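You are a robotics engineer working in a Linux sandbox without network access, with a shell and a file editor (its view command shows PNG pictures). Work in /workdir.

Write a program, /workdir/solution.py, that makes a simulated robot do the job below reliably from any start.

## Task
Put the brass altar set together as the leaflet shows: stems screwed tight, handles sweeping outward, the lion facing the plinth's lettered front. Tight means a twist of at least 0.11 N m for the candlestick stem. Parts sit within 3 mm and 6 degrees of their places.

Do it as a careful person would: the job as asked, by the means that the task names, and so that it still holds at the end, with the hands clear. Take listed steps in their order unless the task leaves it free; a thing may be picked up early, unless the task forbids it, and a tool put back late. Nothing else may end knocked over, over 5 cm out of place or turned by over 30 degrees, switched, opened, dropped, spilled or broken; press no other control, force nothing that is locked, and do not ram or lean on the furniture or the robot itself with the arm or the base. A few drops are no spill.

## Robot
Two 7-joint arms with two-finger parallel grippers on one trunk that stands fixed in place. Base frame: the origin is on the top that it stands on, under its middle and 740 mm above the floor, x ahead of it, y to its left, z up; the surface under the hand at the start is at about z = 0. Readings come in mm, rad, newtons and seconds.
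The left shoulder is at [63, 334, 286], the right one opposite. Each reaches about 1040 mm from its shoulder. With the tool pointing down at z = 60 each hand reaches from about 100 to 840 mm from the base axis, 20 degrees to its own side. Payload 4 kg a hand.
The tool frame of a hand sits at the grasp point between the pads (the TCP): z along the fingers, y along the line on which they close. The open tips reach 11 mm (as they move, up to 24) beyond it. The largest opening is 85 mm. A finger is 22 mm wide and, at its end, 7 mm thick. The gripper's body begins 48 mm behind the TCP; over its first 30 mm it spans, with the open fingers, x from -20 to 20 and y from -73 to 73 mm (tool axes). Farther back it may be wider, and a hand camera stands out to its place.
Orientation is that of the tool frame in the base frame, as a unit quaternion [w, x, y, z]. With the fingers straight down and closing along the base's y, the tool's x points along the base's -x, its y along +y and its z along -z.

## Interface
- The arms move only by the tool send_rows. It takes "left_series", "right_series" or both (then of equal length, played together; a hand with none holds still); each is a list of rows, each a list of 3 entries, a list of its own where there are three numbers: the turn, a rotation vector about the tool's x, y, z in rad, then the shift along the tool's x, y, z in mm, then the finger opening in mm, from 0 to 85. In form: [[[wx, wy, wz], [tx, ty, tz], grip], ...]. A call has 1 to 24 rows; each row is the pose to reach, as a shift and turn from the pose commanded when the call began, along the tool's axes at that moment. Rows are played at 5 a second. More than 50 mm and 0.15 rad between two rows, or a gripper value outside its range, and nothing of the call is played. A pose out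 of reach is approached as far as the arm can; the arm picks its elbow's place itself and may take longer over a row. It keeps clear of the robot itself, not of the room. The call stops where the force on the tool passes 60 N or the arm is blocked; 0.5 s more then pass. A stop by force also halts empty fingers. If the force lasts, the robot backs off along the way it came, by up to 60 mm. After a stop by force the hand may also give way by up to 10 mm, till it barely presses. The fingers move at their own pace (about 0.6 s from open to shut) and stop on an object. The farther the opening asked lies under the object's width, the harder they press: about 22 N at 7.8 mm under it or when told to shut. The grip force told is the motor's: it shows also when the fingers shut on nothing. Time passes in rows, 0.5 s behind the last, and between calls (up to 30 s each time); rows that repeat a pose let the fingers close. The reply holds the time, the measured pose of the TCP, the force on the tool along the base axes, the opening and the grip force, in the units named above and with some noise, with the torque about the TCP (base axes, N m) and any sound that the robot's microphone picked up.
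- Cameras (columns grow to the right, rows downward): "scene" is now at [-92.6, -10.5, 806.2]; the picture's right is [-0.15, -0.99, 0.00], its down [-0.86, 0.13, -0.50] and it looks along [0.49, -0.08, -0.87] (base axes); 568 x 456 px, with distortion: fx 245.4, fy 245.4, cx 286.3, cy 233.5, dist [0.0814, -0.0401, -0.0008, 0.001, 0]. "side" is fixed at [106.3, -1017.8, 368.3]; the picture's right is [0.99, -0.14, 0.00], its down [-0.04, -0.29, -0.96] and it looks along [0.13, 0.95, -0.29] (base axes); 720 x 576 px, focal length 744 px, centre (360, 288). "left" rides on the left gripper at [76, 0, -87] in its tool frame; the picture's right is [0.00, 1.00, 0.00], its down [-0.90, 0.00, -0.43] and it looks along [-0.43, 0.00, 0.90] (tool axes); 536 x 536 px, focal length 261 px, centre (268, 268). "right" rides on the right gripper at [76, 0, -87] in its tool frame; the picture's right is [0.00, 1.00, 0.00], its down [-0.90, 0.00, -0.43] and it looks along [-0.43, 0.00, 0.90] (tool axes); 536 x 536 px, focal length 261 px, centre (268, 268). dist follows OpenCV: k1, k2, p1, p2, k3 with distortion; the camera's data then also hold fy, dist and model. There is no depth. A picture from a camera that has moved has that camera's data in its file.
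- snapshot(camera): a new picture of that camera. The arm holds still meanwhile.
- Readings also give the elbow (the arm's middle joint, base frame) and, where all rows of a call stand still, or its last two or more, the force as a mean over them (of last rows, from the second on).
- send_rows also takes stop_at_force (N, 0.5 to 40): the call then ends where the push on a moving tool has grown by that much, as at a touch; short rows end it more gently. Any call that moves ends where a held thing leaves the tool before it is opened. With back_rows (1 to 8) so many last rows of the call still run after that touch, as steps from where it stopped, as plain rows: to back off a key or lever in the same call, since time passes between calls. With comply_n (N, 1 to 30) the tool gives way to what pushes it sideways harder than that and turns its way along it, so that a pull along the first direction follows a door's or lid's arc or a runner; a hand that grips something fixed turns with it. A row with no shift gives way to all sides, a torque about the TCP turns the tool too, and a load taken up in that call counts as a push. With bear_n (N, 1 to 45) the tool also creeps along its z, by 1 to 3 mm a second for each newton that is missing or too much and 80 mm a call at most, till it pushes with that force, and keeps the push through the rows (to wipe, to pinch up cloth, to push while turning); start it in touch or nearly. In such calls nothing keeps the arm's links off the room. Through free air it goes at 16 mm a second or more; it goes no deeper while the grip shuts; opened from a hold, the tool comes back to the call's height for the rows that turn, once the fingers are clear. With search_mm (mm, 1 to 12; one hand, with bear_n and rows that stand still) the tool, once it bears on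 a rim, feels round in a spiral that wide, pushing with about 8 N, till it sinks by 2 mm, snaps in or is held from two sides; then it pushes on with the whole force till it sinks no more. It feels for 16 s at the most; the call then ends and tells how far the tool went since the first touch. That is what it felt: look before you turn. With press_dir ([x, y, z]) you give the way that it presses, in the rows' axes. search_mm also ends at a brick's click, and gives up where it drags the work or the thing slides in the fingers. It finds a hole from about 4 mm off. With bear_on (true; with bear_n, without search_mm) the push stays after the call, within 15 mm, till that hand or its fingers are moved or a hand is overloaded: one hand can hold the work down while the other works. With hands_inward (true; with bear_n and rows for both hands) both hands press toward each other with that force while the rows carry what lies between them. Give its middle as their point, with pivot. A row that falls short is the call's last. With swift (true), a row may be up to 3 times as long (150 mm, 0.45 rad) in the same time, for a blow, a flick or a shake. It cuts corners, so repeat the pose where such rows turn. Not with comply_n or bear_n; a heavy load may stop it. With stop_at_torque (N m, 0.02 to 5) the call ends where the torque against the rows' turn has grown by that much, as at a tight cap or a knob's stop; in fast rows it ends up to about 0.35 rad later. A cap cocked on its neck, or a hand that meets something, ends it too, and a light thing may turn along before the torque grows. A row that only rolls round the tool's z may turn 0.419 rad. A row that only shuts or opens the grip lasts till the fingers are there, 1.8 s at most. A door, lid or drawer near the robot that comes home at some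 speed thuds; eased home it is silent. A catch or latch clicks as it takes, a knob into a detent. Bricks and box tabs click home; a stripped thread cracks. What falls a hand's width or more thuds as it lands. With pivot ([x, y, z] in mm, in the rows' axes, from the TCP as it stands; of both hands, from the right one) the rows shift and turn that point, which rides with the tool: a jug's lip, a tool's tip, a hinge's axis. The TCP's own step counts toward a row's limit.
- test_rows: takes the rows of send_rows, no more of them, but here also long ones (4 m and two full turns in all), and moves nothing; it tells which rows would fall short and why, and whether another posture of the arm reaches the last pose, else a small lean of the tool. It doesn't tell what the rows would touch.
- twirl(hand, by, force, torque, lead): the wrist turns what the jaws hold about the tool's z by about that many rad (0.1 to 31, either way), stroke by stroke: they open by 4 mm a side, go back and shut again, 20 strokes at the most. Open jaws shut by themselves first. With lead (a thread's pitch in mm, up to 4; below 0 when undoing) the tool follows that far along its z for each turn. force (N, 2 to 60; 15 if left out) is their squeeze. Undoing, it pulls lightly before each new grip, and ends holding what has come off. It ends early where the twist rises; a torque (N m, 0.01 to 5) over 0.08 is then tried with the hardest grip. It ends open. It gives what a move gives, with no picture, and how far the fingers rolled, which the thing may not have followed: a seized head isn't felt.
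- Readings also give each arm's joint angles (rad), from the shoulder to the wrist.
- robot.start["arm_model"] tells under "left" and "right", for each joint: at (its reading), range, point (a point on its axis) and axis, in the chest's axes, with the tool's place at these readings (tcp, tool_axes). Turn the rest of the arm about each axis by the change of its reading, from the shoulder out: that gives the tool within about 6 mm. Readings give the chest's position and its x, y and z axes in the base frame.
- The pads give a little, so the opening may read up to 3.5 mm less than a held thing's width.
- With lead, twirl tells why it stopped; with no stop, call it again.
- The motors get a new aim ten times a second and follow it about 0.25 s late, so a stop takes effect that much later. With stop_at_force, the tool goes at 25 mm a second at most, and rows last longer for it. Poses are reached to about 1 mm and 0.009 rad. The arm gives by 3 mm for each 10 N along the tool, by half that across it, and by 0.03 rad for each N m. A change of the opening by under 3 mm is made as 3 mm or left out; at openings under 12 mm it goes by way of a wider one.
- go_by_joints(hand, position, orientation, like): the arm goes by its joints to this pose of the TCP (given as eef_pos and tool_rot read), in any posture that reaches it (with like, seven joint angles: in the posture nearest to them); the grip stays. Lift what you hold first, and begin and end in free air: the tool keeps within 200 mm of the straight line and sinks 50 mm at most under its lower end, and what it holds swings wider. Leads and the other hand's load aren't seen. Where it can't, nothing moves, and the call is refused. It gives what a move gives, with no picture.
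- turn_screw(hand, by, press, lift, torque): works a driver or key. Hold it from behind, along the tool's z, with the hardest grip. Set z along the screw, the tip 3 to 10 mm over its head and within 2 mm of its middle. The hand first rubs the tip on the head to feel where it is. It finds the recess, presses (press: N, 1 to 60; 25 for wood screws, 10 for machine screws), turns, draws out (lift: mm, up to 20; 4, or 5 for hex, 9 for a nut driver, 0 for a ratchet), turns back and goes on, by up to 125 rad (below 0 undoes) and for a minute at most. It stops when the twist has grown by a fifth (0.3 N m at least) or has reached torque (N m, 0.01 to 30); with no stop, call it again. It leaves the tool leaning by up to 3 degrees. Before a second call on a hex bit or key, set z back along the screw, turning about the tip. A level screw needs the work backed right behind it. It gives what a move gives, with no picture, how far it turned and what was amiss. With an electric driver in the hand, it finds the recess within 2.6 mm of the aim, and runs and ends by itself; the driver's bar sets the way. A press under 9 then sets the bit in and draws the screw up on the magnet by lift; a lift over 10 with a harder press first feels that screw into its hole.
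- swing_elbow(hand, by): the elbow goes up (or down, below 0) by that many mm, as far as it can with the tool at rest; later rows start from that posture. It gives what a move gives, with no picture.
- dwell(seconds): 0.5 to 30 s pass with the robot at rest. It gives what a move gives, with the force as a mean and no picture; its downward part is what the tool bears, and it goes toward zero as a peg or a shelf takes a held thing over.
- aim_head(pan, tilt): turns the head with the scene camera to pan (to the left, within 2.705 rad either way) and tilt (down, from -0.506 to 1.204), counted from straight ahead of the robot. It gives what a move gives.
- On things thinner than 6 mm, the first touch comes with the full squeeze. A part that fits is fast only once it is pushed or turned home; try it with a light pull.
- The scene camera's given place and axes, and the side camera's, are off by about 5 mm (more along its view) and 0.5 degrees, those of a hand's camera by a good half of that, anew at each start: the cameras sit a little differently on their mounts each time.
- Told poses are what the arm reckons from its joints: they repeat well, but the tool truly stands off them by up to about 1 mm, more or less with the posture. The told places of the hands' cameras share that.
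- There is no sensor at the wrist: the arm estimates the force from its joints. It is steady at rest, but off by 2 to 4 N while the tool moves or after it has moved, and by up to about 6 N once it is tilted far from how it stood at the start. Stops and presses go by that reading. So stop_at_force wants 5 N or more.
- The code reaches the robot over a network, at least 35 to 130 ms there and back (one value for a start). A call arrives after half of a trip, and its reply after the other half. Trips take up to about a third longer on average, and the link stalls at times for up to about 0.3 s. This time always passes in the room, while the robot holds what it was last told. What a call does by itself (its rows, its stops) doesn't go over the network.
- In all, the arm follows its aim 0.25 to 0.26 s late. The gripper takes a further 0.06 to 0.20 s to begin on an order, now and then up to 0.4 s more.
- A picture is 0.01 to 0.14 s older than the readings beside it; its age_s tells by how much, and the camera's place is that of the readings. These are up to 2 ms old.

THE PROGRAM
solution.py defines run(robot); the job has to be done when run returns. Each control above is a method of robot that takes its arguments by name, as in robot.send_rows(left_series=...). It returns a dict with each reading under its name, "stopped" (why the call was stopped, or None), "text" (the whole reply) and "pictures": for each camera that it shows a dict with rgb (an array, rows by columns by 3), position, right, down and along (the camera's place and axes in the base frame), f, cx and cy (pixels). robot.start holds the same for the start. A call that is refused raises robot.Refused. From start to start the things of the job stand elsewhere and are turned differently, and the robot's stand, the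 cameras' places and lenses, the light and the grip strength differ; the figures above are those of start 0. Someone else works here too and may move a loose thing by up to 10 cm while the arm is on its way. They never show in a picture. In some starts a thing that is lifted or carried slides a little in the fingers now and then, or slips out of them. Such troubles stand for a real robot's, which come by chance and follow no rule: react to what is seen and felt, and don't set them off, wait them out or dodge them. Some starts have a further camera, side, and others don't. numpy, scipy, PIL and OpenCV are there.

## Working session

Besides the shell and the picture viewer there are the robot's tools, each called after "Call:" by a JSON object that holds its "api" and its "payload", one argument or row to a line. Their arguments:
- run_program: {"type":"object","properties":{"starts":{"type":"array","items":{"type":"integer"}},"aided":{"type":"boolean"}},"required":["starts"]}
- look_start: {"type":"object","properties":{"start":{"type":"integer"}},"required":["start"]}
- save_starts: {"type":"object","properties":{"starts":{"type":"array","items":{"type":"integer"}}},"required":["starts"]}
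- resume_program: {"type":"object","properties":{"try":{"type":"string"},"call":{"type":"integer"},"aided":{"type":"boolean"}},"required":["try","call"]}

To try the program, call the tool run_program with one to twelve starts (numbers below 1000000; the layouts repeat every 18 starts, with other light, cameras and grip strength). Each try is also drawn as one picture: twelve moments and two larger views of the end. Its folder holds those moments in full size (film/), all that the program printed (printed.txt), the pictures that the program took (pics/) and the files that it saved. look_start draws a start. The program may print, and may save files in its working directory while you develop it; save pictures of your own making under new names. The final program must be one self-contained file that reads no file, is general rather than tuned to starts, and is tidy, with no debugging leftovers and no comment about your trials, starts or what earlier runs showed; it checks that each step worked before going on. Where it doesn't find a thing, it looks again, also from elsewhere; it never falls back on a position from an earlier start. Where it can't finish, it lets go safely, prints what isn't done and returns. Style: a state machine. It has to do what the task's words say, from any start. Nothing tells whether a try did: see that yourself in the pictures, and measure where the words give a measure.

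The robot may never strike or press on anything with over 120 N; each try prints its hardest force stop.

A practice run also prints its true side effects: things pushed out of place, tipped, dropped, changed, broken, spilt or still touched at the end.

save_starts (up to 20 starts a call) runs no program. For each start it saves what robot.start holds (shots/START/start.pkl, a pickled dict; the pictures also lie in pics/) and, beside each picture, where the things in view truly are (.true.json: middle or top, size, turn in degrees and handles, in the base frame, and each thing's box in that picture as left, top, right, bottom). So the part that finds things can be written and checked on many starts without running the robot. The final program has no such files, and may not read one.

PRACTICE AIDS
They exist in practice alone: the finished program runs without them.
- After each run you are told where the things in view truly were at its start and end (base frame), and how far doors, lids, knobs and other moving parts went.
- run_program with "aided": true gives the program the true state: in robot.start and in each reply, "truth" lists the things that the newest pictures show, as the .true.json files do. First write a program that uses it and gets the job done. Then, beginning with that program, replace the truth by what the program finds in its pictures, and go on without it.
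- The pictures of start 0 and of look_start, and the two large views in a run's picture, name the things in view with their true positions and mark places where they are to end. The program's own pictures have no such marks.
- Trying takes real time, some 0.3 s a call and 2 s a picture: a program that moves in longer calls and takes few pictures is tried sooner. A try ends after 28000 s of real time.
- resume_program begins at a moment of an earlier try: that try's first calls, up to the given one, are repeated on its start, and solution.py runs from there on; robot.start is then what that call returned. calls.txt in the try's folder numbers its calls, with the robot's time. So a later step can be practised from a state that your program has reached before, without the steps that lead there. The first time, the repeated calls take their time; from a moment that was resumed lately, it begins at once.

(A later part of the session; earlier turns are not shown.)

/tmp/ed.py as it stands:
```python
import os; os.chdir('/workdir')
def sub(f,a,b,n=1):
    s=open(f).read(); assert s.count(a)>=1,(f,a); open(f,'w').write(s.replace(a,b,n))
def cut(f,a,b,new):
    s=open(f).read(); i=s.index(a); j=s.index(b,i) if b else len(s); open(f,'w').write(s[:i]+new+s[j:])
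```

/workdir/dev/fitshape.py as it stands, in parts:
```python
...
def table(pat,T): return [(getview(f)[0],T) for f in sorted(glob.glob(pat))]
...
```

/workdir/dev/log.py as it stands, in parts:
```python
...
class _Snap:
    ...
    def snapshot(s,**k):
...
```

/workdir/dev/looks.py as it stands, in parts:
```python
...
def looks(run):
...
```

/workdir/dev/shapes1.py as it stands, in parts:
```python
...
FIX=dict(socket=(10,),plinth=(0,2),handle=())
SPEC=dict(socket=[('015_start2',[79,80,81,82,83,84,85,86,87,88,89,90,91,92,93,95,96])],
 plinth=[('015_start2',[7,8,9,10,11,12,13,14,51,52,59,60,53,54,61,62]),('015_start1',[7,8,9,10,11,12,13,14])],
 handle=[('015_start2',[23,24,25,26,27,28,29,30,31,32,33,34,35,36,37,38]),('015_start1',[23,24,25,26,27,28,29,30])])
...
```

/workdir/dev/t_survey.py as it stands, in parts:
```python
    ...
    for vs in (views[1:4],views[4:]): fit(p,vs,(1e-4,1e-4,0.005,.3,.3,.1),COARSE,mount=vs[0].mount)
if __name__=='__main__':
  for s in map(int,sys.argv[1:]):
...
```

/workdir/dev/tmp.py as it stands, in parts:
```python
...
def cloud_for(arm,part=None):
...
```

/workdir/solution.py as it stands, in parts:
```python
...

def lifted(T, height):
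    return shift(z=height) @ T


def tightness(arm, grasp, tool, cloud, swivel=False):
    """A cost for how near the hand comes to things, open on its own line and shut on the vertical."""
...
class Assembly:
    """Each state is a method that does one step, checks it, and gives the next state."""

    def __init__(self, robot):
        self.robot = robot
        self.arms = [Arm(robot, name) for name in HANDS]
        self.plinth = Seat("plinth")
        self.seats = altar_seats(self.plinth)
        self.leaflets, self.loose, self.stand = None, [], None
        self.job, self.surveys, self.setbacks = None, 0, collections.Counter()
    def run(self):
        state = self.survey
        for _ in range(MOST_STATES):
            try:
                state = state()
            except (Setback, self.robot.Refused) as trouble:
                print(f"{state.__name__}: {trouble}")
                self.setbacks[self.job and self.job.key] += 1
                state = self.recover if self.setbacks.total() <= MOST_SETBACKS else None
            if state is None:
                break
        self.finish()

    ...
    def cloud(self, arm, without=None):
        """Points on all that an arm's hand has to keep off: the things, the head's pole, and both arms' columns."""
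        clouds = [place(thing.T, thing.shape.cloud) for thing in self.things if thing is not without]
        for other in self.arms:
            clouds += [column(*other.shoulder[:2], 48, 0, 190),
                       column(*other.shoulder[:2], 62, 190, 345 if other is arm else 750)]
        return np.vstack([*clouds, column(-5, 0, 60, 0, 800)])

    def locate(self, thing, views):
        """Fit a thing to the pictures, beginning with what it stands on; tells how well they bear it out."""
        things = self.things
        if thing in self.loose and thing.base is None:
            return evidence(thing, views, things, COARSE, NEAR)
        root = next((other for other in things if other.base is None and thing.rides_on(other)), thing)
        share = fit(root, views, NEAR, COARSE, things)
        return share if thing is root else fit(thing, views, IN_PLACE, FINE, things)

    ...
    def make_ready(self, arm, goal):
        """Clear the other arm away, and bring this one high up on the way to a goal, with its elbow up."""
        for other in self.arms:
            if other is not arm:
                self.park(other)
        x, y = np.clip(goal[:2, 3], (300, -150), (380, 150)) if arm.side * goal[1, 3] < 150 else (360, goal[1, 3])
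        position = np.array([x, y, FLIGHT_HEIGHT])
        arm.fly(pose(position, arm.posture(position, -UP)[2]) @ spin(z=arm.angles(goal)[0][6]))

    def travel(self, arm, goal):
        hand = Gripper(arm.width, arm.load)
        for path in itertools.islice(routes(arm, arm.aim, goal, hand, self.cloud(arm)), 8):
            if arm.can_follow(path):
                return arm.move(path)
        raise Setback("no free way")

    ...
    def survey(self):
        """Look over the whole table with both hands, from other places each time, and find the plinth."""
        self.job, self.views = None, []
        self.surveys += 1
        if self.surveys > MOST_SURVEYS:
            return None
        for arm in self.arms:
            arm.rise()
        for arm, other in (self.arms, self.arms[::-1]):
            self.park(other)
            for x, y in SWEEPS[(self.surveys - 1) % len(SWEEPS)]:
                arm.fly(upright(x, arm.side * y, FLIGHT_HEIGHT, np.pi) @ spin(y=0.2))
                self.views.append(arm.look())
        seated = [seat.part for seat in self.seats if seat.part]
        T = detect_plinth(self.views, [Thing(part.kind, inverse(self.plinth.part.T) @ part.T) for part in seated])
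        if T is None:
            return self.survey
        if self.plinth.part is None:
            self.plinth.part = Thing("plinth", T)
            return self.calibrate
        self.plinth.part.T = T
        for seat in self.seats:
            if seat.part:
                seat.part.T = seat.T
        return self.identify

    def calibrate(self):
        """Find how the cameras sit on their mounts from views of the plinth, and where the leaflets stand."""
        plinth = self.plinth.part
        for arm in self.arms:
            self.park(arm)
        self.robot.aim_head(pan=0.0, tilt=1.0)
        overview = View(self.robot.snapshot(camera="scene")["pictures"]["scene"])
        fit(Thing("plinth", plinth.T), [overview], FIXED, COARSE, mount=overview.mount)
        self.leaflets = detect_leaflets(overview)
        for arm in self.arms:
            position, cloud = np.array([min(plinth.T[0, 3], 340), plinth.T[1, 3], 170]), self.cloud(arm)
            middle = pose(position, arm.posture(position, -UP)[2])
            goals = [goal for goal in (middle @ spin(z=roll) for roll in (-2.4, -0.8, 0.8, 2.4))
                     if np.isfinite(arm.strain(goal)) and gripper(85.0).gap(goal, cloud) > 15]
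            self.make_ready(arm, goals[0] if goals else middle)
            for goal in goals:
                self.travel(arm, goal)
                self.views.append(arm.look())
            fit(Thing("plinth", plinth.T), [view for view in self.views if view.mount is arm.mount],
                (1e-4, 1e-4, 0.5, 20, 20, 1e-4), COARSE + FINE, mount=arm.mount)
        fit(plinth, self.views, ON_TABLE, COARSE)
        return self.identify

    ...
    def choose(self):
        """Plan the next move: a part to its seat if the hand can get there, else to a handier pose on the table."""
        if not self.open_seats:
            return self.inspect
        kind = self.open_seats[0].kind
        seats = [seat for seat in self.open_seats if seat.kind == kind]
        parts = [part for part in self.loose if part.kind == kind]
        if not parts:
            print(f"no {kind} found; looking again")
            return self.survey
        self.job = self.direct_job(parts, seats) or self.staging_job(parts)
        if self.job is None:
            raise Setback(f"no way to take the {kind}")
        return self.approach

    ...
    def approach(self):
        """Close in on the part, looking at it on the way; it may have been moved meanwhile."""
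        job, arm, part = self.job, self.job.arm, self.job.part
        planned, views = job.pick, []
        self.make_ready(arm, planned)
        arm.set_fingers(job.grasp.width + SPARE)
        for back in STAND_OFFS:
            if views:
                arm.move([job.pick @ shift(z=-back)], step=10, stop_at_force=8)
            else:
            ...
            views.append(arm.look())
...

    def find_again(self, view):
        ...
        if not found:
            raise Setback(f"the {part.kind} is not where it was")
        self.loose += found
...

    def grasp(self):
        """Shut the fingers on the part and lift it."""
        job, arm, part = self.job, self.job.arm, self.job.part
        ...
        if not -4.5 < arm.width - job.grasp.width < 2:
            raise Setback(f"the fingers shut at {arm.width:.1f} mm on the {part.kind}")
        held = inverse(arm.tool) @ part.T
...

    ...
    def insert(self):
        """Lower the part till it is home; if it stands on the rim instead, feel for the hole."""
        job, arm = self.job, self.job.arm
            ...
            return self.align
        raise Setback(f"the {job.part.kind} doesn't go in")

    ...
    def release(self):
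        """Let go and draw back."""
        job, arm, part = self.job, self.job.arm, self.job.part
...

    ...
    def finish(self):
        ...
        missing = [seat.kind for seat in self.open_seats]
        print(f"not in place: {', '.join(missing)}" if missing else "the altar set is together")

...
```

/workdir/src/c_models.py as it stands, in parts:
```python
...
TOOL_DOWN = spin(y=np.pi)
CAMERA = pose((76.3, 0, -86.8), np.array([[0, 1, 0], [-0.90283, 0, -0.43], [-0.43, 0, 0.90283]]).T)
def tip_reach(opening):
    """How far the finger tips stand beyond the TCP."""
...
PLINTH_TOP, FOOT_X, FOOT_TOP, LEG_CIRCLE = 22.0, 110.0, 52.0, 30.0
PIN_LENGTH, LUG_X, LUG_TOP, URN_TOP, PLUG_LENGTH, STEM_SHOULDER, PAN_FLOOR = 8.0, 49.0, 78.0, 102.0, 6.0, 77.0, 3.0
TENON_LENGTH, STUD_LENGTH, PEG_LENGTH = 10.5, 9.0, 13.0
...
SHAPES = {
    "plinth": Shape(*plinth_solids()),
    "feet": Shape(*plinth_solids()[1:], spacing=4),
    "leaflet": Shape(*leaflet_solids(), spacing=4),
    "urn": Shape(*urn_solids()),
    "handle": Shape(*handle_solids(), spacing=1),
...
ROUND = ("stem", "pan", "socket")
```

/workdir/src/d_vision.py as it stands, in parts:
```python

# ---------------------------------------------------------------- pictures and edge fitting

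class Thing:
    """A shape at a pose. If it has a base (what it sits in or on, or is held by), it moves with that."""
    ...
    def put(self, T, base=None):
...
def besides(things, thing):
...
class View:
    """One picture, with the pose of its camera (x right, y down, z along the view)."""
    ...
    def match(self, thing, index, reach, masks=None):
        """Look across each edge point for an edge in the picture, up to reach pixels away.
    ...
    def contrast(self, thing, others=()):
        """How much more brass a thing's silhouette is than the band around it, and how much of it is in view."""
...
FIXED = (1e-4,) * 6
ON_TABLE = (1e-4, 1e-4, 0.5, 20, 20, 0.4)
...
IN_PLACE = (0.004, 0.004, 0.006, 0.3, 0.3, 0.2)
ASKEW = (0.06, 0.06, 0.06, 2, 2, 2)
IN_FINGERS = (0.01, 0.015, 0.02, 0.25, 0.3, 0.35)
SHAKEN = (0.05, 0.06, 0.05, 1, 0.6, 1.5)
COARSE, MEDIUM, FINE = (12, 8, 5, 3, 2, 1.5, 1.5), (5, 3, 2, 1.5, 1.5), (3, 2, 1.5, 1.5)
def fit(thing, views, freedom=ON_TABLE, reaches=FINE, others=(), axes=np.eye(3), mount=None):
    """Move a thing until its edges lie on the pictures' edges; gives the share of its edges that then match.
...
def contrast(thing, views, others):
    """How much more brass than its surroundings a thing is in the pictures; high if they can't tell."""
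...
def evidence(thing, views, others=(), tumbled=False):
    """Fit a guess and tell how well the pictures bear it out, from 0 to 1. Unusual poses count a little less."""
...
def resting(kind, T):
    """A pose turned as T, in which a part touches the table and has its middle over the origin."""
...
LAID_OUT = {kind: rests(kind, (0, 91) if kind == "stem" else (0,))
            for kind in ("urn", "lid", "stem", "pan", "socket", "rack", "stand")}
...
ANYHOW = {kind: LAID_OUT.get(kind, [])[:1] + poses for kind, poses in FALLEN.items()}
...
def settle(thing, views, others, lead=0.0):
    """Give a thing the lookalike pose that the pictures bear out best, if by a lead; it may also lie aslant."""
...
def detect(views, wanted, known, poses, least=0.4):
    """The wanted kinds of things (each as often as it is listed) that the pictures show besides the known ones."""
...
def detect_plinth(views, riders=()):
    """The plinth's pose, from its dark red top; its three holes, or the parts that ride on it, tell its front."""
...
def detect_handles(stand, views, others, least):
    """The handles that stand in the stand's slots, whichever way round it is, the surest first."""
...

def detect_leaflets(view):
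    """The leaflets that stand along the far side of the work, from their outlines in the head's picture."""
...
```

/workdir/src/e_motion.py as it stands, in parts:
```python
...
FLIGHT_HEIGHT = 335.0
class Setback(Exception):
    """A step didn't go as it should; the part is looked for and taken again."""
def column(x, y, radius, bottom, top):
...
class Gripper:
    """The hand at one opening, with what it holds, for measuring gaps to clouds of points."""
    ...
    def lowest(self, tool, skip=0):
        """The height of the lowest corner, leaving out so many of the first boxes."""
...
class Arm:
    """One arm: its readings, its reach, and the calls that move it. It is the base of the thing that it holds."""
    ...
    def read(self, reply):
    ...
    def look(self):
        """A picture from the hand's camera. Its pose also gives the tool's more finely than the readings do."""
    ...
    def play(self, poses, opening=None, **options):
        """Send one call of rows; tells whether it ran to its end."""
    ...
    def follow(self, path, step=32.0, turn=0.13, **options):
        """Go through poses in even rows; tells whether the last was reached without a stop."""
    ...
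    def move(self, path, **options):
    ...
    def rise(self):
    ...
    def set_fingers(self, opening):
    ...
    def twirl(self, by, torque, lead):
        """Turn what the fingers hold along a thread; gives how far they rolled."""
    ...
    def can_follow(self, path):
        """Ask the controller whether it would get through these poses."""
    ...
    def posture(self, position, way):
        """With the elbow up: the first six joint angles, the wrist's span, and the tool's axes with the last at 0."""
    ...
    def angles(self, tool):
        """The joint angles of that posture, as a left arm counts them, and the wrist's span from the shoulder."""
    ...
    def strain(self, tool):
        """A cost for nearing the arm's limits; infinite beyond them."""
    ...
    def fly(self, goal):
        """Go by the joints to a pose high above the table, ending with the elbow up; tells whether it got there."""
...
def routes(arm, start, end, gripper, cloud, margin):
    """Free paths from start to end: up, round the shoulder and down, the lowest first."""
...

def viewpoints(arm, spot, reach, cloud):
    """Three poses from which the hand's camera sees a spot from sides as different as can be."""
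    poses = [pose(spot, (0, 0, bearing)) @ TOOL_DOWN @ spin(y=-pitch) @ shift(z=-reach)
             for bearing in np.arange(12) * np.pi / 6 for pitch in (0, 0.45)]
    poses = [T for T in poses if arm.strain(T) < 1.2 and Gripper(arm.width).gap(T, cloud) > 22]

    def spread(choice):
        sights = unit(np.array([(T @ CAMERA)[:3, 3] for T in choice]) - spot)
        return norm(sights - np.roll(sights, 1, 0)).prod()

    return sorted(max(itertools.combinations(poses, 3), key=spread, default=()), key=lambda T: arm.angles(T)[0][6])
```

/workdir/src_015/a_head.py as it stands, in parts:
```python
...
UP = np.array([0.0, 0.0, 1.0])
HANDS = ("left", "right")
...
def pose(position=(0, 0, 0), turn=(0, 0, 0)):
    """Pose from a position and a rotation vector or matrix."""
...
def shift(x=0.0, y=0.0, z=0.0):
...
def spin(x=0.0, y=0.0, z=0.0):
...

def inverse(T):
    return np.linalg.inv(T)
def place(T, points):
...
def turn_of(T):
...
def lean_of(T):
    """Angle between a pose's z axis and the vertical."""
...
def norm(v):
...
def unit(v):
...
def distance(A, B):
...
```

```bash
cd /workdir && cat > src/f_plan.py <<'E'

# ---------------------------------------------------------------- seats, grasps and the choice among them

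SPARE = 14.0                # how much wider than a part the fingers open
STAND_OFFS = (90, 35, 0)    # how far back from a grasp the hand looks at the part
HOVERS = (40, 15)           # how far over a seat's entry the hand looks at it
TURNS = [spin(z=angle) for angle in np.arange(24) * np.pi / 12]
ALL_ROUND, ACROSS = np.arange(12) * np.pi / 6, (-np.pi / 2, np.pi / 2)

# Where a part can be held: the point between the pads, the width there, how far the tips may pass that point, the
# bearings of the hand about the part's z (at 0 the fingers close along its y), its largest pitch, and a cost.
HOLDS = {
    "urn": [((0, 0, 100.5), 52, 17, ALL_ROUND, 1.6, 0)],
    "handle": [((2, 0, 34), 12, 27, (0, np.pi), 1.6, 0), ((-1.5, 0, 21), 15.7, 6, ACROSS, 1.6, 2)],
    "lid": [((0, -1.5, 52), 18.7, 24, ACROSS, 1.6, 0), ((0, 0, 7.6), 53, 8, ALL_ROUND, 1.6, 2)],
    "stem": [((0, 0, 75), 21.8, 11, (0,), 0, 0), ((0, 0, 37), 27, 9, (0,), 2.7, 0)],
    "pan": [((0, 0, 8.5), 54, 6.5, (0,), 1.3, 0), ((0, 0, 6), 54, 6, (0,), 3.2, 1)],
    "socket": [((0, 0, 25), 26.8, 12, (0,), 3.2, 0)],
}

# The tilts (degrees) at which a part is set down for a better grasp, best first; from a slight one it rights itself.
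STAGES = {"urn": (0, 90), "handle": (), "lid": (0, 25), "stem": (0,), "pan": (0, 65), "socket": (0, 86)}


class Seat:
    """A place for a part: at an offset from the thing in another seat, or on the table if there is none.

    The part enters it from above, depth mm before it is home. If it is free, the part may face any way.
    """

    def __init__(self, kind, under=None, offset=np.eye(4), depth=0.0, free=False, cost=0.0):
        self.kind, self.under, self.offset, self.depth, self.cost = kind, under, offset, depth, cost
        self.turns = TURNS if free else TURNS[:1]
        self.threaded = kind == "stem" and under is not None
        self.part, self.tried, self.tight = None, False, False

    @property
    def T(self):
        return self.offset if self.under is None else self.under.part.T @ self.offset

    def holds(self, part):
        """Whether a part sits in it, within what the task allows."""
        off = inverse(self.T) @ part.T
        angle = lean_of(off) if self.kind in ROUND else norm(turn_of(off))
        return norm(part.middle - place(self.T, part.shape.middle)) < 2.5 and angle < 0.09


def altar_seats(plinth):
    """The seats of the parts, in the leaflet's order."""
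    urn = Seat("urn", plinth, shift(z=PLINTH_TOP - PIN_LENGTH), PIN_LENGTH)
    handles = [Seat("handle", urn, spin(z=turn) @ shift(LUG_X, 0, LUG_TOP), TENON_LENGTH) for turn in (0, np.pi)]
    lid = Seat("lid", urn, shift(z=URN_TOP - PLUG_LENGTH), PLUG_LENGTH)
    stems = [Seat("stem", plinth, shift(x, 0, FOOT_TOP), STUD_LENGTH, True) for x in (-FOOT_X, FOOT_X)]
    pans = [Seat("pan", stem, shift(z=STEM_SHOULDER), PEG_LENGTH, True) for stem in stems]
    sockets = [Seat("socket", pan, shift(z=PAN_FLOOR), PEG_LENGTH - PAN_FLOOR, True) for pan in pans]
    return [urn, *handles, lid, *stems, *pans, *sockets]


class Grasp:
    """A pose of the tool in a part's frame, the point of the part between the pads, and its width there."""

    def __init__(self, T, point, width, cost):
        self.T, self.point, self.width, self.cost = T, point, width, cost
        self.shut, self.open = gripper(width), gripper(width + SPARE)
        self.coaxial = T[2, 2] < -0.999 and norm(T[:2, 3]) < 0.1


@functools.cache
def gripper(opening):
    return Gripper(opening)


@functools.cache
def grasps(kind):
    """The grasps of a part in which only the pads touch it. Deep ones cost least, those with a pad's corner most."""
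    cloud, found = SHAPES[kind].cloud, []
    for point, width, depth, bearings, most, cost in HOLDS[kind]:
        pitches = np.arange(-(most // 0.26), most // 0.26 + 1) * 0.26
        bites = [(depth, 0, 0), (0.6 * depth, 0, 0.3), (3, 0, 0.8), (5, -6.5, 1.2), (5, 6.5, 1.2), (3, -7.5, 2), (3, 7.5, 2)]
        for bearing, pitch, (past, aside, surcharge) in itertools.product(bearings, pitches, bites):
            T = pose(point, (0, 0, bearing)) @ TOOL_DOWN @ spin(y=pitch) @ shift(aside, 0, past - tip_reach(width))
            if gripper(width + 1.5).gap(T, cloud, 1) > 0.2 and gripper(width + SPARE).gap(T, cloud, 4) > 3:
                found.append(Grasp(T, point, width, cost + surcharge))
    return found


def cheapest(options, surcharge):
    """The cost and the result of the cheapest option. Each is a pair of a cost and an item; surcharge gives the
    rest of an item's cost and its result, and is only asked for items that can still win."""
    best = (np.inf, None)
    for cost, item in sorted(options, key=lambda option: option[0]):
        if cost >= best[0]:
            break
        more, result = surcharge(item)
        if cost + more < best[0]:
            best = (cost + more, result)
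    return best


def effort(arm, tool):
    lean = np.pi - lean_of(tool)
    return np.inf if lean > 1.15 else arm.strain(tool) + 1.5 * lean ** 2


def tightness(arm, grasp, tool, cloud, swivel=False):
    """A cost for how near the hand comes to things, open on its own line and shut on the vertical."""
    checks = [(grasp.open, tool @ shift(z=-back)) for back in (0, 20, 50, 90)]
    checks += [(grasp.shut, lifted(tool, height)) for height in (0, 25, 50, 80)]
    if grasp.shut.lowest(tool) < 1.2 or not all(np.isfinite(arm.strain(T)) for _, T in checks):
        return np.inf
    if swivel:
        checks += [(grasp.open, tool @ turn) for turn in TURNS[::2]]
    gap = 14.0
    for hand, T in checks:
        gap = hand.gap(T, cloud, gap)
        if gap < 2:
            return np.inf
    return ((14 - gap) / 8) ** 2 + (max(0.0, 20 - grasp.open.lowest(tool, 2)) / 15) ** 2 * 0.2


def landings(arm, grasp, grip, seats):
    """The options, with their costs, for bringing a part to one of the seats; grip is the tool's pose on the part."""
    places = [(seat, turn) for seat in seats if grasp.coaxial or not seat.threaded for turn in seat.turns]
    return [(seat.cost + effort(arm, seat.T @ turn @ grip), (seat, turn)) for seat, turn in places]


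def best_landing(arm, grasp, grip, options, cloud):
    """The cost of the best of these options, and its seat with the part's turn in it."""
    def surcharge(landing):
        seat, turn = landing
        return tightness(arm, grasp, seat.T @ turn @ grip, cloud, seat.threaded), landing

    return cheapest(options, surcharge)


class Job:
    """One move of a part: the arm, the grasp, the tool's pose on the part, and the seats that it may go to."""

    def __init__(self, arm, part, grasp, grip, seats):
        self.arm, self.part, self.grasp, self.grip, self.seats = arm, part, grasp, grip, seats
        self.seat, self.turn, self.tries, self.given_up = None, None, 0, False
        self.key = (arm.name, part.kind, *np.round(self.pick[:3, 1:3] * 2).ravel())

    @property
    def pick(self):
        return self.part.T @ self.grip

    @property
    def held(self):
        return self.part.base is self.arm

    @property
    def height(self):
        """How far the part is above its place in the seat."""
        return self.part.T[2, 3] - self.seat.T[2, 3]

    def over(self, height):
        """The tool's pose with the held part so high over its seat's entry."""
        return lifted(self.seat.T @ self.turn @ inverse(self.part.local), self.seat.depth + height)

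    def choose_seat(self, cloud):
        """Take the best seat for the way that the part now sits in the fingers; tells whether there is one."""
        grip = inverse(self.part.local)
        landing = best_landing(self.arm, self.grasp, grip, landings(self.arm, self.grasp, grip, self.seats), cloud)[1]
        self.seat, self.turn = landing or (None, None)
        return landing is not None


def best_job(arms, part, seats, cloud_for, setbacks):
    """The cost of the best way to take a part to one of the seats, and that job. Ways that went wrong cost more."""
    def surcharge(option):
        floor, arm, grasp, picks, lands = option
        pick, job = cheapest(picks, lambda job: (tightness(arm, grasp, job.pick, clouds[arm]), job))
        land = best_landing(arm, grasp, grasp.T, lands, clouds[arm])[0] if job else np.inf
        return pick + land - floor, job

    options, clouds = [], {arm: cloud_for(arm, part) for arm in arms}
    for arm, grasp in itertools.product(arms, grasps(part.kind)):
        grips = [turn @ grasp.T for turn in (TURNS if part.kind in ROUND else TURNS[:1])]
        jobs = [Job(arm, part, grasp, grip, seats) for grip in grips if abs((part.T @ grip)[2, 1]) < 0.3]
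        picks = [(effort(arm, job.pick) + 5 * job.pick[2, 1] ** 2 + 1.5 * setbacks[job.key], job) for job in jobs]
        floor = min((cost for cost, _ in picks), default=np.inf)
        if np.isfinite(floor):
            lands = landings(arm, grasp, grasp.T, seats)
            floor += min((cost for cost, _ in lands), default=np.inf)
            options.append((floor + grasp.cost, (floor, arm, grasp, picks, lands)))
    return cheapest(options, surcharge)


def stage_tilts(part):
    return [*np.radians(STAGES[part.kind]), lean_of(part.T)]


def table_seats(part, tilt, arms, cloud, count=8):
    """Places on the table for a part at a tilt, where there is room to take it up again from over its top."""
    down = -part.T[2, :3]
    rest = resting(part.kind, spin(y=tilt) @ spin(z=-np.arctan2(down[1], down[0])))
    around, upright, seats = cKDTree(cloud), tilt < 0.01, []
    for x, y, turn in itertools.product(range(180, 421, 30), range(-450, 451, 30), TURNS[:1] if upright else TURNS[::2]):
        T = shift(x, y) @ turn @ rest
        middle, way = place(T, part.shape.middle), -(turn @ spin(y=min(tilt / 2, 0.95)))[:3, 2]
        room = around.query([middle, middle - 110 * way, middle - 220 * way])[0] - [part.shape.radius, 50, 50]
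        if room.min() > 10:
            ease = min(effort(arm, pose(middle, arm.posture(middle, way)[2])) for arm in arms)
            cost = 2 * ease + norm(part.middle[:2] - (x, y)) / 500 + (max(0.0, 60 - room.min()) / 40) ** 2
            seats.append(Seat(part.kind, offset=T, free=upright, cost=cost))
    chosen = []
    for seat in sorted(seats, key=lambda seat: seat.cost):
        if len(chosen) < count and np.isfinite(seat.cost) and all(distance(seat.T, other.T) > 70 for other in chosen):
            chosen.append(seat)
    return chosen
E
python3 - <<'E'
exec(open('/tmp/ed.py').read())
sub('src/a_head.py','def inverse(T):','''def lifted(T, height):
    return shift(z=height) @ T


def inverse(T):''')
f='src/e_motion.py'
cut(f,'def viewpoints',None,'''def viewpoints(arm, spot, reach, cloud):
    """Three poses, if there are such, from which the hand's camera sees a spot from sides as different as can be."""
    def spread(choice):
        sights = unit(np.array([(T @ CAMERA)[:3, 3] for T in choice]) - spot)
        return norm(sights - np.roll(sights, 1, 0)).prod()

    hand = Gripper(arm.width)
    for back in reach + np.array([0, 50, 100]):
        poses = [pose(spot, (0, 0, bearing)) @ TOOL_DOWN @ spin(y=-pitch) @ shift(z=-back)
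                 for bearing in np.arange(12) * np.pi / 6 for pitch in (0, 0.45)]
        poses = [T for T in poses if arm.strain(T) < 1.2 and hand.gap(T, cloud) > 22]
        if len(poses) >= 6:
            return sorted(max(itertools.combinations(poses, 3), key=spread), key=lambda T: arm.angles(T)[0][6])
    return []
''')
f='src/d_vision.py'
sub(f,'def detect_leaflets','''def detect_seated(seat, views, others):
    """The part that the pictures show in a seat, at home or askew; None if they show none."""
    home = Thing(seat.kind, seat.T)
    share = fit(home, views, IN_PLACE, FINE, others)
    tries = [Thing(seat.kind, lifted(seat.T, height * seat.depth)) for height in (0, 0.5, 1)]
    shares = [fit(guess, views, ASKEW, MEDIUM, others) for guess in tries]
    part, share = (tries[np.argmax(shares)], max(shares)) if max(shares) > share + 0.1 else (home, share)
    return part if share > 0.42 else None


def detect_load(part, contact, view, others):
    """Fit a held part to its hand's picture; it may have slid down, or swung about its contact with the pads.

    Gives the share of its edges that match.
    """
    def attempt(T, freedom, reaches):
        guess = Thing(part.kind, T)
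        return fit(guess, [view], freedom, reaches, others, part.base.T[:3, :3]), guess.T

    pivot = pose(place(part.T, contact), part.base.T[:3, :3])
    slid = [lifted(part.T, -drop) for drop in range(2, 42, 2)]
    swung = [pivot @ spin(y=angle) @ inverse(pivot) @ part.T for angle in np.arange(-1.2, 1.21, 0.06)]
    share, best = attempt(part.T, IN_FINGERS, FINE)
    for poses in (slid, swung):
        if share < 0.7:
            likely = sorted((attempt(T, IN_FINGERS, (3,)) for T in poses), key=lambda entry: -entry[0])[:3]
            other, T = max((attempt(T, SHAKEN, MEDIUM) for _, T in likely), key=lambda entry: entry[0])
            share, best = (other, T) if other > share + 0.1 else (share, best)
    part.T = best
    return share


def detect_leaflets''')
E
cat > src/g_assembly.py <<'E'

# ---------------------------------------------------------------- the state machine

SWEEPS = [((320, 520), (330, 310), (310, 100)), ((230, 580), (390, 430), (390, 190), (270, 30))]
TWIST, THREAD_PITCH, THREAD_LENGTH = 0.17, 1.0, 4.0
MOST_STATES, MOST_SETBACKS, MOST_SURVEYS, MOST_INSPECTIONS = 500, 20, 8, 3


def upright(x, y, z, yaw):
    return pose((x, y, z), (0, 0, yaw)) @ TOOL_DOWN


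class Assembly:
    """Each state is a method that does one step, checks it, and gives the next state."""

    def __init__(self, robot):
        self.robot = robot
        self.arms = [Arm(robot, name) for name in HANDS]
        self.plinth = Seat("plinth")
        self.seats = altar_seats(self.plinth)
        self.leaflets, self.loose, self.stand = [], [], None
        self.views, self.spot, self.job = [], None, None
        self.surveys, self.inspections, self.setbacks = 0, 0, collections.Counter()

    def run(self):
        state = self.survey
        for _ in range(MOST_STATES):
            try:
                state = state()
            except (Setback, self.robot.Refused) as trouble:
                print(f"{state.__name__}: {trouble}")
                self.setbacks[self.job and self.job.key] += 1
                state = self.recover
            if state is None:
                break
        self.finish()

    # ------------------------------------------------------------ what is known

    @property
    def things(self):
        seated = [seat.part for seat in (self.plinth, *self.seats)]
        return [thing for thing in (*seated, self.stand, *self.loose, *self.leaflets) if thing]

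    @property
    def open_seats(self):
        return [seat for seat in self.seats if seat.part is None]

    @property
    def missing(self):
        """The kinds of the parts that are neither in their seats nor known to lie anywhere."""
        wanted = collections.Counter(seat.kind for seat in self.open_seats)
        return list((wanted - collections.Counter(part.kind for part in self.loose)).elements())

    def cloud(self, arm, without=None):
        """Points on all that an arm's hand has to keep off: the things, the head's pole, and both arms' columns."""
        clouds = [place(thing.T, thing.shape.cloud) for thing in besides(self.things, without)]
        for other in self.arms:
            clouds += [column(*other.shoulder[:2], 48, 0, 190),
                       column(*other.shoulder[:2], 62, 190, 345 if other is arm else 750)]
        return np.vstack([*clouds, column(-5, 0, 60, 0, 800)])

    def locate(self, thing, views):
        """Fit a thing to the pictures, beginning with what it stands on; tells how well they bear it out."""
        root = [thing, *thing.bases][-1]
        if root.level:
            root.T = lifted(root.T, -root.bottom)
        if root in self.loose:
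            return evidence(thing, views, self.things)
        for seat in self.seats:
            if seat.part:
                seat.part.T = seat.T
        share = fit(root, views, ON_TABLE, COARSE, self.things)
        return share if thing is root else fit(thing, views, IN_PLACE, FINE, self.things)

    def judge(self, seat, views):
        """Note a part that the pictures show in an open seat: as done if it is home, else as loose."""
        self.loose = [part for part in self.loose if part.kind != seat.kind or distance(part.T, seat.T) > 20]
        part = detect_seated(seat, views, self.things)
        if part and seat.holds(part) and seat.tight == seat.threaded:
            seat.part = Thing(seat.kind, seat.T, seat.under.part)
        elif part:
            print(f"the {seat.kind} is in its seat, but not home")
            self.loose.append(part)
        return part is not None

    def measure_load(self):
        """See how the part sits in the fingers; gives the picture, with the part screened off."""
        job, view = self.job, self.job.arm.look()
        share = detect_load(job.part, job.grasp.point, view, self.things)
        if job.arm.width < 3 or (share < 0.25 and not job.given_up):
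            raise Setback(f"the {job.part.kind} has slipped")
        view.screens.append(Thing(job.part.kind, job.part.T))
        return view

    # ------------------------------------------------------------ getting about

    def park(self, arm):
        if not arm.parked:
            arm.fly(upright(130, 700 * arm.side, 400, np.pi + 1.2 * arm.side))
            arm.parked = True

    def make_ready(self, arm, goal):
        """Clear the other arm away, and bring this one high up on the way to a goal, with its elbow up."""
        self.park(*besides(self.arms, arm))
        x, y = np.clip(goal[:2, 3], (300, -150), (380, 150)) if arm.side * goal[1, 3] < 150 else (360, goal[1, 3])
        position = np.array([x, y, FLIGHT_HEIGHT])
        arm.fly(pose(position, arm.posture(position, -UP)[2]) @ spin(z=arm.angles(goal)[0][6]))

    def travel(self, arm, goal, load=None):
        ways = routes(arm, arm.aim, goal, Gripper(arm.width, load), self.cloud(arm), 35.0 if load else 20.0)
        for path in itertools.islice(ways, 8):
            if arm.can_follow(path):
                return arm.move(path)
        raise Setback("no free way")

    def look_around(self, spot, reach):
        """Pictures of a spot from several sides, by the arm that is at work if it can get there."""
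        for arm in sorted(self.arms, key=lambda arm: arm.parked):
            goals, views = viewpoints(arm, spot, reach, self.cloud(arm)), []
            if goals and arm.parked:
                self.make_ready(arm, goals[0])
            for goal in goals:
                self.travel(arm, goal)
                views.append(arm.look())
            if views:
                return views
        raise Setback("no place to look from")

    # ------------------------------------------------------------ states: finding things

    def survey(self):
        """Look over the whole table with both hands, from other places each time, and find the plinth."""
        self.job, self.views = None, []
        self.surveys += 1
        if self.surveys > MOST_SURVEYS:
            return None
        for arm in self.arms:
            arm.rise()
        for arm, other in (self.arms, self.arms[::-1]):
            self.park(other)
            for x, y in SWEEPS[(self.surveys - 1) % len(SWEEPS)]:
                arm.fly(upright(x, arm.side * y, FLIGHT_HEIGHT, np.pi) @ spin(y=0.2))
                self.views.append(arm.look())
        T = detect_plinth(self.views, [seat.part for seat in self.seats if seat.part])
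        if T is None:
            return self.survey
        self.plinth.part = self.plinth.part or Thing("plinth", T)
        self.plinth.part.T = T
        return self.identify if self.spot is not None else self.calibrate

    def calibrate(self):
        """Find how the cameras sit on their mounts from views of the plinth, and where the leaflets stand."""
        plinth = self.plinth.part
        for arm in self.arms:
            self.park(arm)
        self.robot.aim_head(pan=0.0, tilt=1.0)
        overview = View(self.robot.snapshot(camera="scene")["pictures"]["scene"])
        fit(Thing("plinth", plinth.T), [overview], FIXED, COARSE, mount=overview.mount)
        self.leaflets = detect_leaflets(overview)
        for arm in self.arms:
            position, cloud = np.array([min(plinth.T[0, 3], 340), plinth.T[1, 3], 170]), self.cloud(arm)
            middle = pose(position, arm.posture(position, -UP)[2])
            goals = [goal for goal in (middle @ spin(z=roll) for roll in (-2.4, -0.8, 0.8, 2.4))
                     if np.isfinite(arm.strain(goal)) and gripper(85.0).gap(goal, cloud) > 15]
            self.make_ready(arm, goals[0] if goals else middle)
            for goal in goals:
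                self.travel(arm, goal)
                self.views.append(arm.look())
            fit(Thing("plinth", plinth.T), [view for view in self.views if view.mount is arm.mount],
                (*ON_TABLE[:5], 1e-4), COARSE + FINE, mount=arm.mount)
        fit(plinth, self.views, ON_TABLE, COARSE)
        self.spot = plinth.middle
        return self.identify

    def examine(self):
        """Take a close look round the spot where a part was put down or lost."""
        self.job = None
        self.views = self.look_around(self.spot, 150)
        plinth = self.plinth.part
        if norm((self.spot - plinth.middle)[:2]) < 200 and self.locate(plinth, self.views) < 0.35:
            return self.survey
        return self.identify

    def identify(self):
        """Bring what is known of the loose parts up to date with the latest pictures."""
        views, untouched = self.views, not any(seat.tried for seat in self.seats) and not self.setbacks
        for seat in self.open_seats:
            if seat.tried and seat.under.part:
                self.judge(seat, views)
        gone = [thing for thing in (self.stand, *self.loose)
                if thing and thing.base is None and contrast(thing, views, self.things) < 0.3]
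        self.loose = [part for part in self.loose if part not in gone and part.base is None]
        if self.stand in gone:
            self.stand = None
        wanted = self.missing * untouched + ["rack", "stand"] * (self.stand is None)
        for thing in detect(views, wanted, self.things, LAID_OUT):
            if thing.kind in self.missing:
                self.loose.append(thing)
            elif self.stand is None:
                self.stand = Thing("stand", thing.T)
        if self.stand:
            self.loose += detect_handles(self.stand, views, self.things, 0.55)[:self.missing.count("handle")]
        self.loose += detect(views, self.missing, self.things, ANYHOW)
        return self.choose

    # ------------------------------------------------------------ states: taking a part

    def choose(self):
        """Plan the next move: a part to its seat if the hand can get there, else to a handier pose on the table."""
        self.job = None
        if not self.open_seats:
            return self.inspect
        if self.setbacks.total() > MOST_SETBACKS:
            return None
        kind = self.open_seats[0].kind
        seats = [seat for seat in self.open_seats if seat.kind == kind]
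        parts = [part for part in self.loose if part.kind == kind]
        if not parts:
            print(f"no {kind} found; looking again")
            return self.survey
        pairs = [(part, seat) for part in parts for seat in seats if kind == "handle" or lean_of(part.T) < 0.3]
        begun = [(part, seat) for part, seat in pairs if distance(part.T, seat.T) < 20]
        self.job = self.direct_job(begun or pairs) or self.staging_job(parts)
        if self.job is None:
            raise Setback(f"no way to take the {kind}")
        return self.approach

    def direct_job(self, pairs):
        """The best job for one of these pairs of a part and a seat, counting what the other part will then cost."""
        def with_sequel(job):
            start, job.part.T = job.part.T, job.seats[0].T
            costs = [self.plan(part, [seat])[0] for part, seat in pairs if part is not job.part and seat not in job.seats]
            job.part.T = start
            return min(*costs, 10.0) if costs else 0.0, job

        return cheapest([self.plan(part, [seat]) for part, seat in pairs], with_sequel)[1]

    def staging_job(self, parts):
        for tilts in zip(*map(stage_tilts, parts)):
            for part, tilt in zip(parts, tilts):
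                job = self.plan(part, table_seats(part, tilt, self.arms, self.cloud(self.arms[0], part)))[1]
                if job:
                    return job
        return None

    def plan(self, part, seats):
        return best_job(self.arms, part, seats, self.cloud, self.setbacks)

    def approach(self):
        """Close in on the part, looking at it on the way; it may have been moved meanwhile."""
        job, arm, part = self.job, self.job.arm, self.job.part
        planned, views = job.pick, []
        self.make_ready(arm, planned)
        arm.set_fingers(job.grasp.width + SPARE)
        for back in STAND_OFFS:
            if views:
                arm.move([job.pick @ shift(z=-back)], step=5, stop_at_force=8)
            else:
                self.travel(arm, job.pick @ shift(z=-back))
            views.append(arm.look())
            if part.base is None and len(views) == 1:
                settle(part, views, self.things, 0.06)
            if self.locate(part, views) < 0.4:
                raise Setback(f"the {part.kind} is not where it was")
            if distance(job.pick, planned) > 10 or norm(turn_of(inverse(planned) @ job.pick)) > 0.3:
                arm.move([arm.aim @ shift(z=back - STAND_OFFS[0])])
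                return self.choose
        arm.move([job.pick], step=2, stop_at_force=8)
        return self.grasp

    def grasp(self):
        """Shut the fingers on the part and lift it."""
        job, arm, part = self.job, self.job.arm, self.job.part
        job.seat, job.turn = job.seats[0], np.eye(4)
        if job.seat.threaded and distance(part.T, job.seat.T) < STUD_LENGTH - 1.5:
            return self.screw
        arm.set_fingers(0)
        if not -4.5 < arm.width - job.grasp.width < 2.5:
            raise Setback(f"the fingers shut at {arm.width:.1f} mm on the {part.kind}")
        self.loose.remove(part)
        part.put(part.T, arm)
        part.local = shift(y=-(part.local @ job.grip)[1, 3]) @ part.local
        arm.move([lifted(arm.aim, 25)], step=5, stop_at_force=25)
        self.measure_load()
        if not job.choose_seat(self.cloud(arm)):
            raise Setback(f"the {part.kind} can't be set down as it is held")
        return self.carry

    # ------------------------------------------------------------ states: putting it in

    def carry(self):
        """Bring the part over its seat."""
        job = self.job
        job.seat.tried = True
        self.travel(job.arm, job.over(HOVERS[0]), job.part)
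        return self.align if job.seat.under else self.set_down

    def align(self):
        """Look at the part and its seat together, from two heights."""
        job, arm, views = self.job, self.job.arm, []
        for height in HOVERS:
            arm.follow([job.over(height)], step=5, stop_at_force=8)
            views.append(self.measure_load())
            if self.locate(job.seat.under.part, views) < 0.3:
                raise Setback(f"the {job.seat.under.kind} is not where it was")
        return self.insert

    def lower(self, slack):
        """Lower the part till it bears on something; tells whether it is then within slack of its place."""
        job, arm = self.job, self.job.arm
        arm.follow([job.over(4)], step=4, stop_at_force=8)
        for _ in range(2):
            arm.follow([job.over(-job.seat.depth - 4)], step=1.5, stop_at_force=6)
            if job.height > slack:
                self.measure_load()
            if job.height < slack:
                return True
        return False

    def insert(self):
        """Lower the part till it is home; if it stands on the rim instead, feel for the hole."""
        job, arm = self.job, self.job.arm
        job.tries += 1
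        slack = 2.3 + THREAD_LENGTH * job.seat.threaded
        if not self.lower(slack):
            arm.play([arm.aim] * 2, bear_n=10, search_mm=4, press_dir=(-arm.aim[2, :3]).tolist())
        if -3 < job.height < slack:
            return self.screw if job.seat.threaded else self.release
        arm.move([lifted(arm.aim, job.seat.depth + 10)], step=5, stop_at_force=25)
        if job.tries < 3:
            return self.align
        raise Setback(f"the {job.part.kind} doesn't go in")

    def screw(self):
        """Turn the stem down till it is tight. On its stud it stands by itself, so a poor hold can be mended."""
        job, arm, part, seat = self.job, self.job.arm, self.job.part, self.job.seat
        if job.held and (distance(job.pick, arm.T) > 1.5 or np.pi - lean_of(arm.T) > 0.02):
            part.put(lifted(seat.T @ job.turn, THREAD_LENGTH))
            arm.set_fingers(job.grasp.width + SPARE)
            arm.move([job.pick], step=4, stop_at_force=8)
        part.put(part.T)
        if seat.tight:
            arm.twirl(-6, 2 * TWIST, -THREAD_PITCH)
        for _ in range(5):
            arm.twirl(25, TWIST, THREAD_PITCH)
            seat.tight = "rose to the torque" in (arm.stopped or "")
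            if seat.tight:
                return self.release
        raise Setback("the stem doesn't get tight")

    def set_down(self):
        """Lower the part till it bears on the table."""
        job, arm = self.job, self.job.arm
        self.measure_load()
        self.lower(5)
        if not arm.stopped:
            arm.follow([lifted(arm.aim, -30)], step=1.5, stop_at_force=6)
        return self.release

    def release(self):
        """Let go and draw back."""
        job, arm, part = self.job, self.job.arm, self.job.part
        part.put(part.T)
        arm.set_fingers(max(arm.width, job.grasp.width) + SPARE * (arm.width < job.grasp.width + 5))
        if abs(arm.squeeze) > 5:
            raise Setback(f"the fingers don't open from the {part.kind}")
        arm.move([arm.aim @ shift(z=-40)], step=8)
        self.spot = part.middle
        return self.check if job.seat.under else self.examine

    def check(self):
        """See from two sides whether the part sits where it was put."""
        job, arm, seat = self.job, self.job.arm, self.job.seat
        self.loose = [*besides(self.loose, job.part), Thing(seat.kind, seat.T)]
        views, cloud = [arm.look()], self.cloud(arm)
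        aside = [lifted(arm.aim, 40) @ spin(z=roll) for roll in (1.4, -1.4)]
        self.travel(arm, min(aside, key=lambda T: arm.strain(T) - job.grasp.open.gap(T, cloud, 25)))
        views.append(arm.look())
        self.locate(seat.under.part, views)
        if not self.judge(seat, views):
            raise Setback(f"the {seat.kind} is not where it was put")
        if seat.part is None:
            self.setbacks[job.key] += 1
        return self.choose

    # ------------------------------------------------------------ states: trouble and the end

    def recover(self):
        """Put down what is still held; else get the hand clear, and look where the part has got to."""
        job = self.job
        if job is None:
            return self.survey
        arm, part = job.arm, job.part
        if job.held:
            arm.set_fingers(0)
            if arm.width > 3:
                return self.let_go if job.given_up else self.put_back
            part.put(lifted(part.T, -part.bottom))
        self.loose = besides(self.loose, part)
        self.spot = part.middle
        arm.set_fingers(max(arm.width, job.grasp.width + SPARE))
        arm.follow([lifted(arm.aim @ shift(z=-40), 10)], step=8)
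        return self.examine

    def put_back(self):
        """Find a place on the table for a part that can't go to its seat now."""
        job, arm = self.job, self.job.arm
        job.given_up = True
        arm.follow([lifted(arm.aim, 20)], step=5, stop_at_force=25)
        self.measure_load()
        cloud = self.cloud(arm)
        for tilt in stage_tilts(job.part):
            job.seats = table_seats(job.part, tilt, self.arms, cloud)
            if job.choose_seat(cloud):
                return self.carry
        return self.let_go

    def let_go(self):
        """Lower the part straight down till it bears on something, and open the fingers there."""
        job, arm = self.job, self.job.arm
        job.seat = Seat(job.part.kind)
        arm.follow([lifted(arm.aim, -job.part.bottom - 10)], step=3, stop_at_force=6)
        return self.release

    def inspect(self):
        """Look the whole set over once more; a part that is not home any more is done again."""
        self.inspections += 1
        if self.inspections > MOST_INSPECTIONS:
            return None
        plinth = self.plinth.part
        views = self.look_around(plinth.middle + 70 * UP, 170)
        self.locate(plinth, views)
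        for seat in self.seats:
            part = detect_seated(seat, views, besides(self.things, seat.part))
            if part is None or not seat.holds(part):
                print(f"the {seat.kind} seems to be out of place")
                self.spot = seat.part.middle
                for other in [other for other in self.seats if seat.part in (other.part, *other.part.bases)]:
                    other.part = None
                return self.examine
        return None

    def finish(self):
        """Take the hands clear, and say what is not done."""
        try:
            if self.job and self.job.held:
                self.let_go()()
            for arm in self.arms:
                self.park(arm)
        except (Setback, self.robot.Refused) as trouble:
            print(f"the hands could not be taken clear: {trouble}")
        left = [seat.kind for seat in self.open_seats]
        print(f"not in place: {', '.join(left)}" if left else "the altar set is together")


def run(robot):
    Assembly(robot).run()
E
cat > dev/t_load.py <<'E'
from dev.looks import *
class FA:
    bases=()
def go(run,ns):
    L=looks(run)
    for n in ns:
        d=L[n]; v,th,part=mk(d); a=FA(); a.T=d['tool']; T0=part.T; part.put(T0,a)
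        s0=fit(Thing(part.kind,T0),[v],IN_FINGERS,FINE,th,a.T[:3,:3]); t0=time.time()
        s=detect_load(part,HOLDS[part.kind][0][0],v,th)
        c=[t for t in d['truth'] if NAMES.get(t['name'])==part.kind]; e=min((np.array(t['centre'])-part.middle for t in c),key=norm) if c else None
        print(run,n,part.kind,'%.2f -> %.2f'%(s0,s),'moved',a.T[:3,:3].T@(part.T-T0)[:3,3],np.degrees(a.T[:3,:3].T@turn_of(part.T@inverse(T0))).round(1),'true err',e,'%.1fs'%(time.time()-t0))
if __name__=='__main__':
    go('015_start1',[27,28,35,36]); go('014_start15',[19,20,27,28]); go('015_start2',[19,27,28,35,36,43,44,51,52,60,67,68,76,83,84,93,94])
E
python3 -m dev.t_load
```

```text
015_start1 27 handle 0.91 -> 0.91 moved [-0.13 -0.01 -0.26] [-0.1 -0.  -0.2] true err [-0.03  1.1  -0.16] 0.0s
015_start1 28 handle 0.79 -> 0.79 moved [-0.16  0.11 -0.2 ] [ 0.1 -0.1  0.2] true err [ 0.31  0.59 -0.76] 0.0s
015_start1 35 handle 0.38 -> 0.84 moved [-0.03 -0.07 19.49] [ 0.  -0.3  0.5] true err [ 0.48 -1.2  -0.18] 0.1s
015_start1 36 handle 0.26 -> 0.77 moved [ 0.88 -0.34 20.3 ] [0.1 1.6 0.3] true err [ 0.54 -1.    0.42] 0.1s
014_start15 19 urn 0.84 -> 0.84 moved [ 0.1  -0.03  0.04] [ 0.   0.1 -0. ] true err [ 0.73  0.46 -1.61] 0.0s
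014_start15 20 urn 0.84 -> 0.84 moved [ 0.02 -0.02  0.02] [ 0.  0. -0.] true err [ 0.55  0.37 -0.92] 0.0s
014_start15 27 handle 0.68 -> 0.68 moved [-0.08  0.03  0.09] [ 0.  -0.2  0.1] true err [ 0.99 -0.75 -0.88] 0.2s
014_start15 28 handle 0.18 -> 0.80 moved [-1.13 -0.49 23.72] [ 0.1 -1.1 -0.4] true err [ 1.42  0.48 19.26] 0.1s
015_start2 19 urn 0.86 -> 0.86 moved [-0.1  -0.06 -0.06] [ 0.  -0.1 -0.1] true err [ 0.05 -0.46 -0.12] 0.0s
015_start2 27 handle 0.69 -> 0.81 moved [0.53 0.66 0.87] [-1.4  2.3  0.6] true err [0.02 1.64 1.07] 0.1s
015_start2 28 handle 0.69 -> 0.84 moved [0.28 0.59 0.93] [-1.5  1.8  0.2] true err [0.49 1.45 1.17] 0.1s
015_start2 35 handle 0.89 -> 0.89 moved [0.11 0.14 0.09] [-0.1 -0.  -0.1] true err [ 0.27 -0.63  0.09] 0.0s
015_start2 36 handle 0.91 -> 0.91 moved [ 0.15  0.13 -0.04] [-0.1  0.3 -0. ] true err [ 0.41 -0.3  -0.41] 0.0s
015_start2 43 lid 0.69 -> 0.69 moved [ 0.05 -0.01 -0.11] [0.  0.1 0.2] true err [ 0.32  0.26 -0.89] 0.6s
015_start2 44 lid 0.69 -> 0.69 moved [ 0.19 -0.03 -0.02] [0.1 0.2 0.2] true err [ 0.33  0.28 -1.5 ] 0.6s
015_start2 51 stem 0.84 -> 0.84 moved [0.09 0.01 0.09] [-0.   0.1 -0. ] true err [-0.44 -0.61  0.98] 0.0s
015_start2 52 stem 0.86 -> 0.86 moved [-0.07 -0.01  0.05] [ 0.  -0.1  0. ] true err [ 0.61 -0.35  1.03] 0.0s
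015_start2 60 stem 0.76 -> 0.76 moved [-0.01 -0.06 -0.07] [ 0.1 -0.  -0. ] true err [ 0.02 -0.03  0.4 ] 0.0s
015_start2 67 pan 0.79 -> 0.79 moved [ 0.01 -0.01 -0.01] [ 0.1  0.1 -0. ] true err [ 0.59  0.53 -0.74] 0.0s
015_start2 68 pan 0.80 -> 0.80 moved [ 0.02 -0.03 -0.01] [ 0.1  0.  -0. ] true err [ 0.39  0.47 -1.18] 0.0s
015_start2 76 pan 0.80 -> 0.80 moved [-0.03 -0.01  0.02] [ 0.1 -0.  -0. ] true err [ 0.03  0.03 -0.24] 0.0s
015_start2 83 socket 0.67 -> 0.77 moved [-0.5  -0.26  2.4 ] [ 0.7  0.8 -0.2] true err [0.54 0.41 0.17] 0.1s
015_start2 84 socket 0.68 -> 0.81 moved [-0.13 -0.26  1.83] [ 0.5  1.3 -0.2] true err [ 0.23  0.61 -1.08] 0.1s
015_start2 93 socket 0.78 -> 0.78 moved [-0.07  0.02 -0.16] [-0.1 -0.1 -0. ] true err [ 0.36  0.37 -0.03] 0.0s
015_start2 94 socket 0.80 -> 0.80 moved [-0.1   0.01 -0.15] [-0.  -0.4  0. ] true err [ 0.22  0.27 -0.88] 0.0s
```

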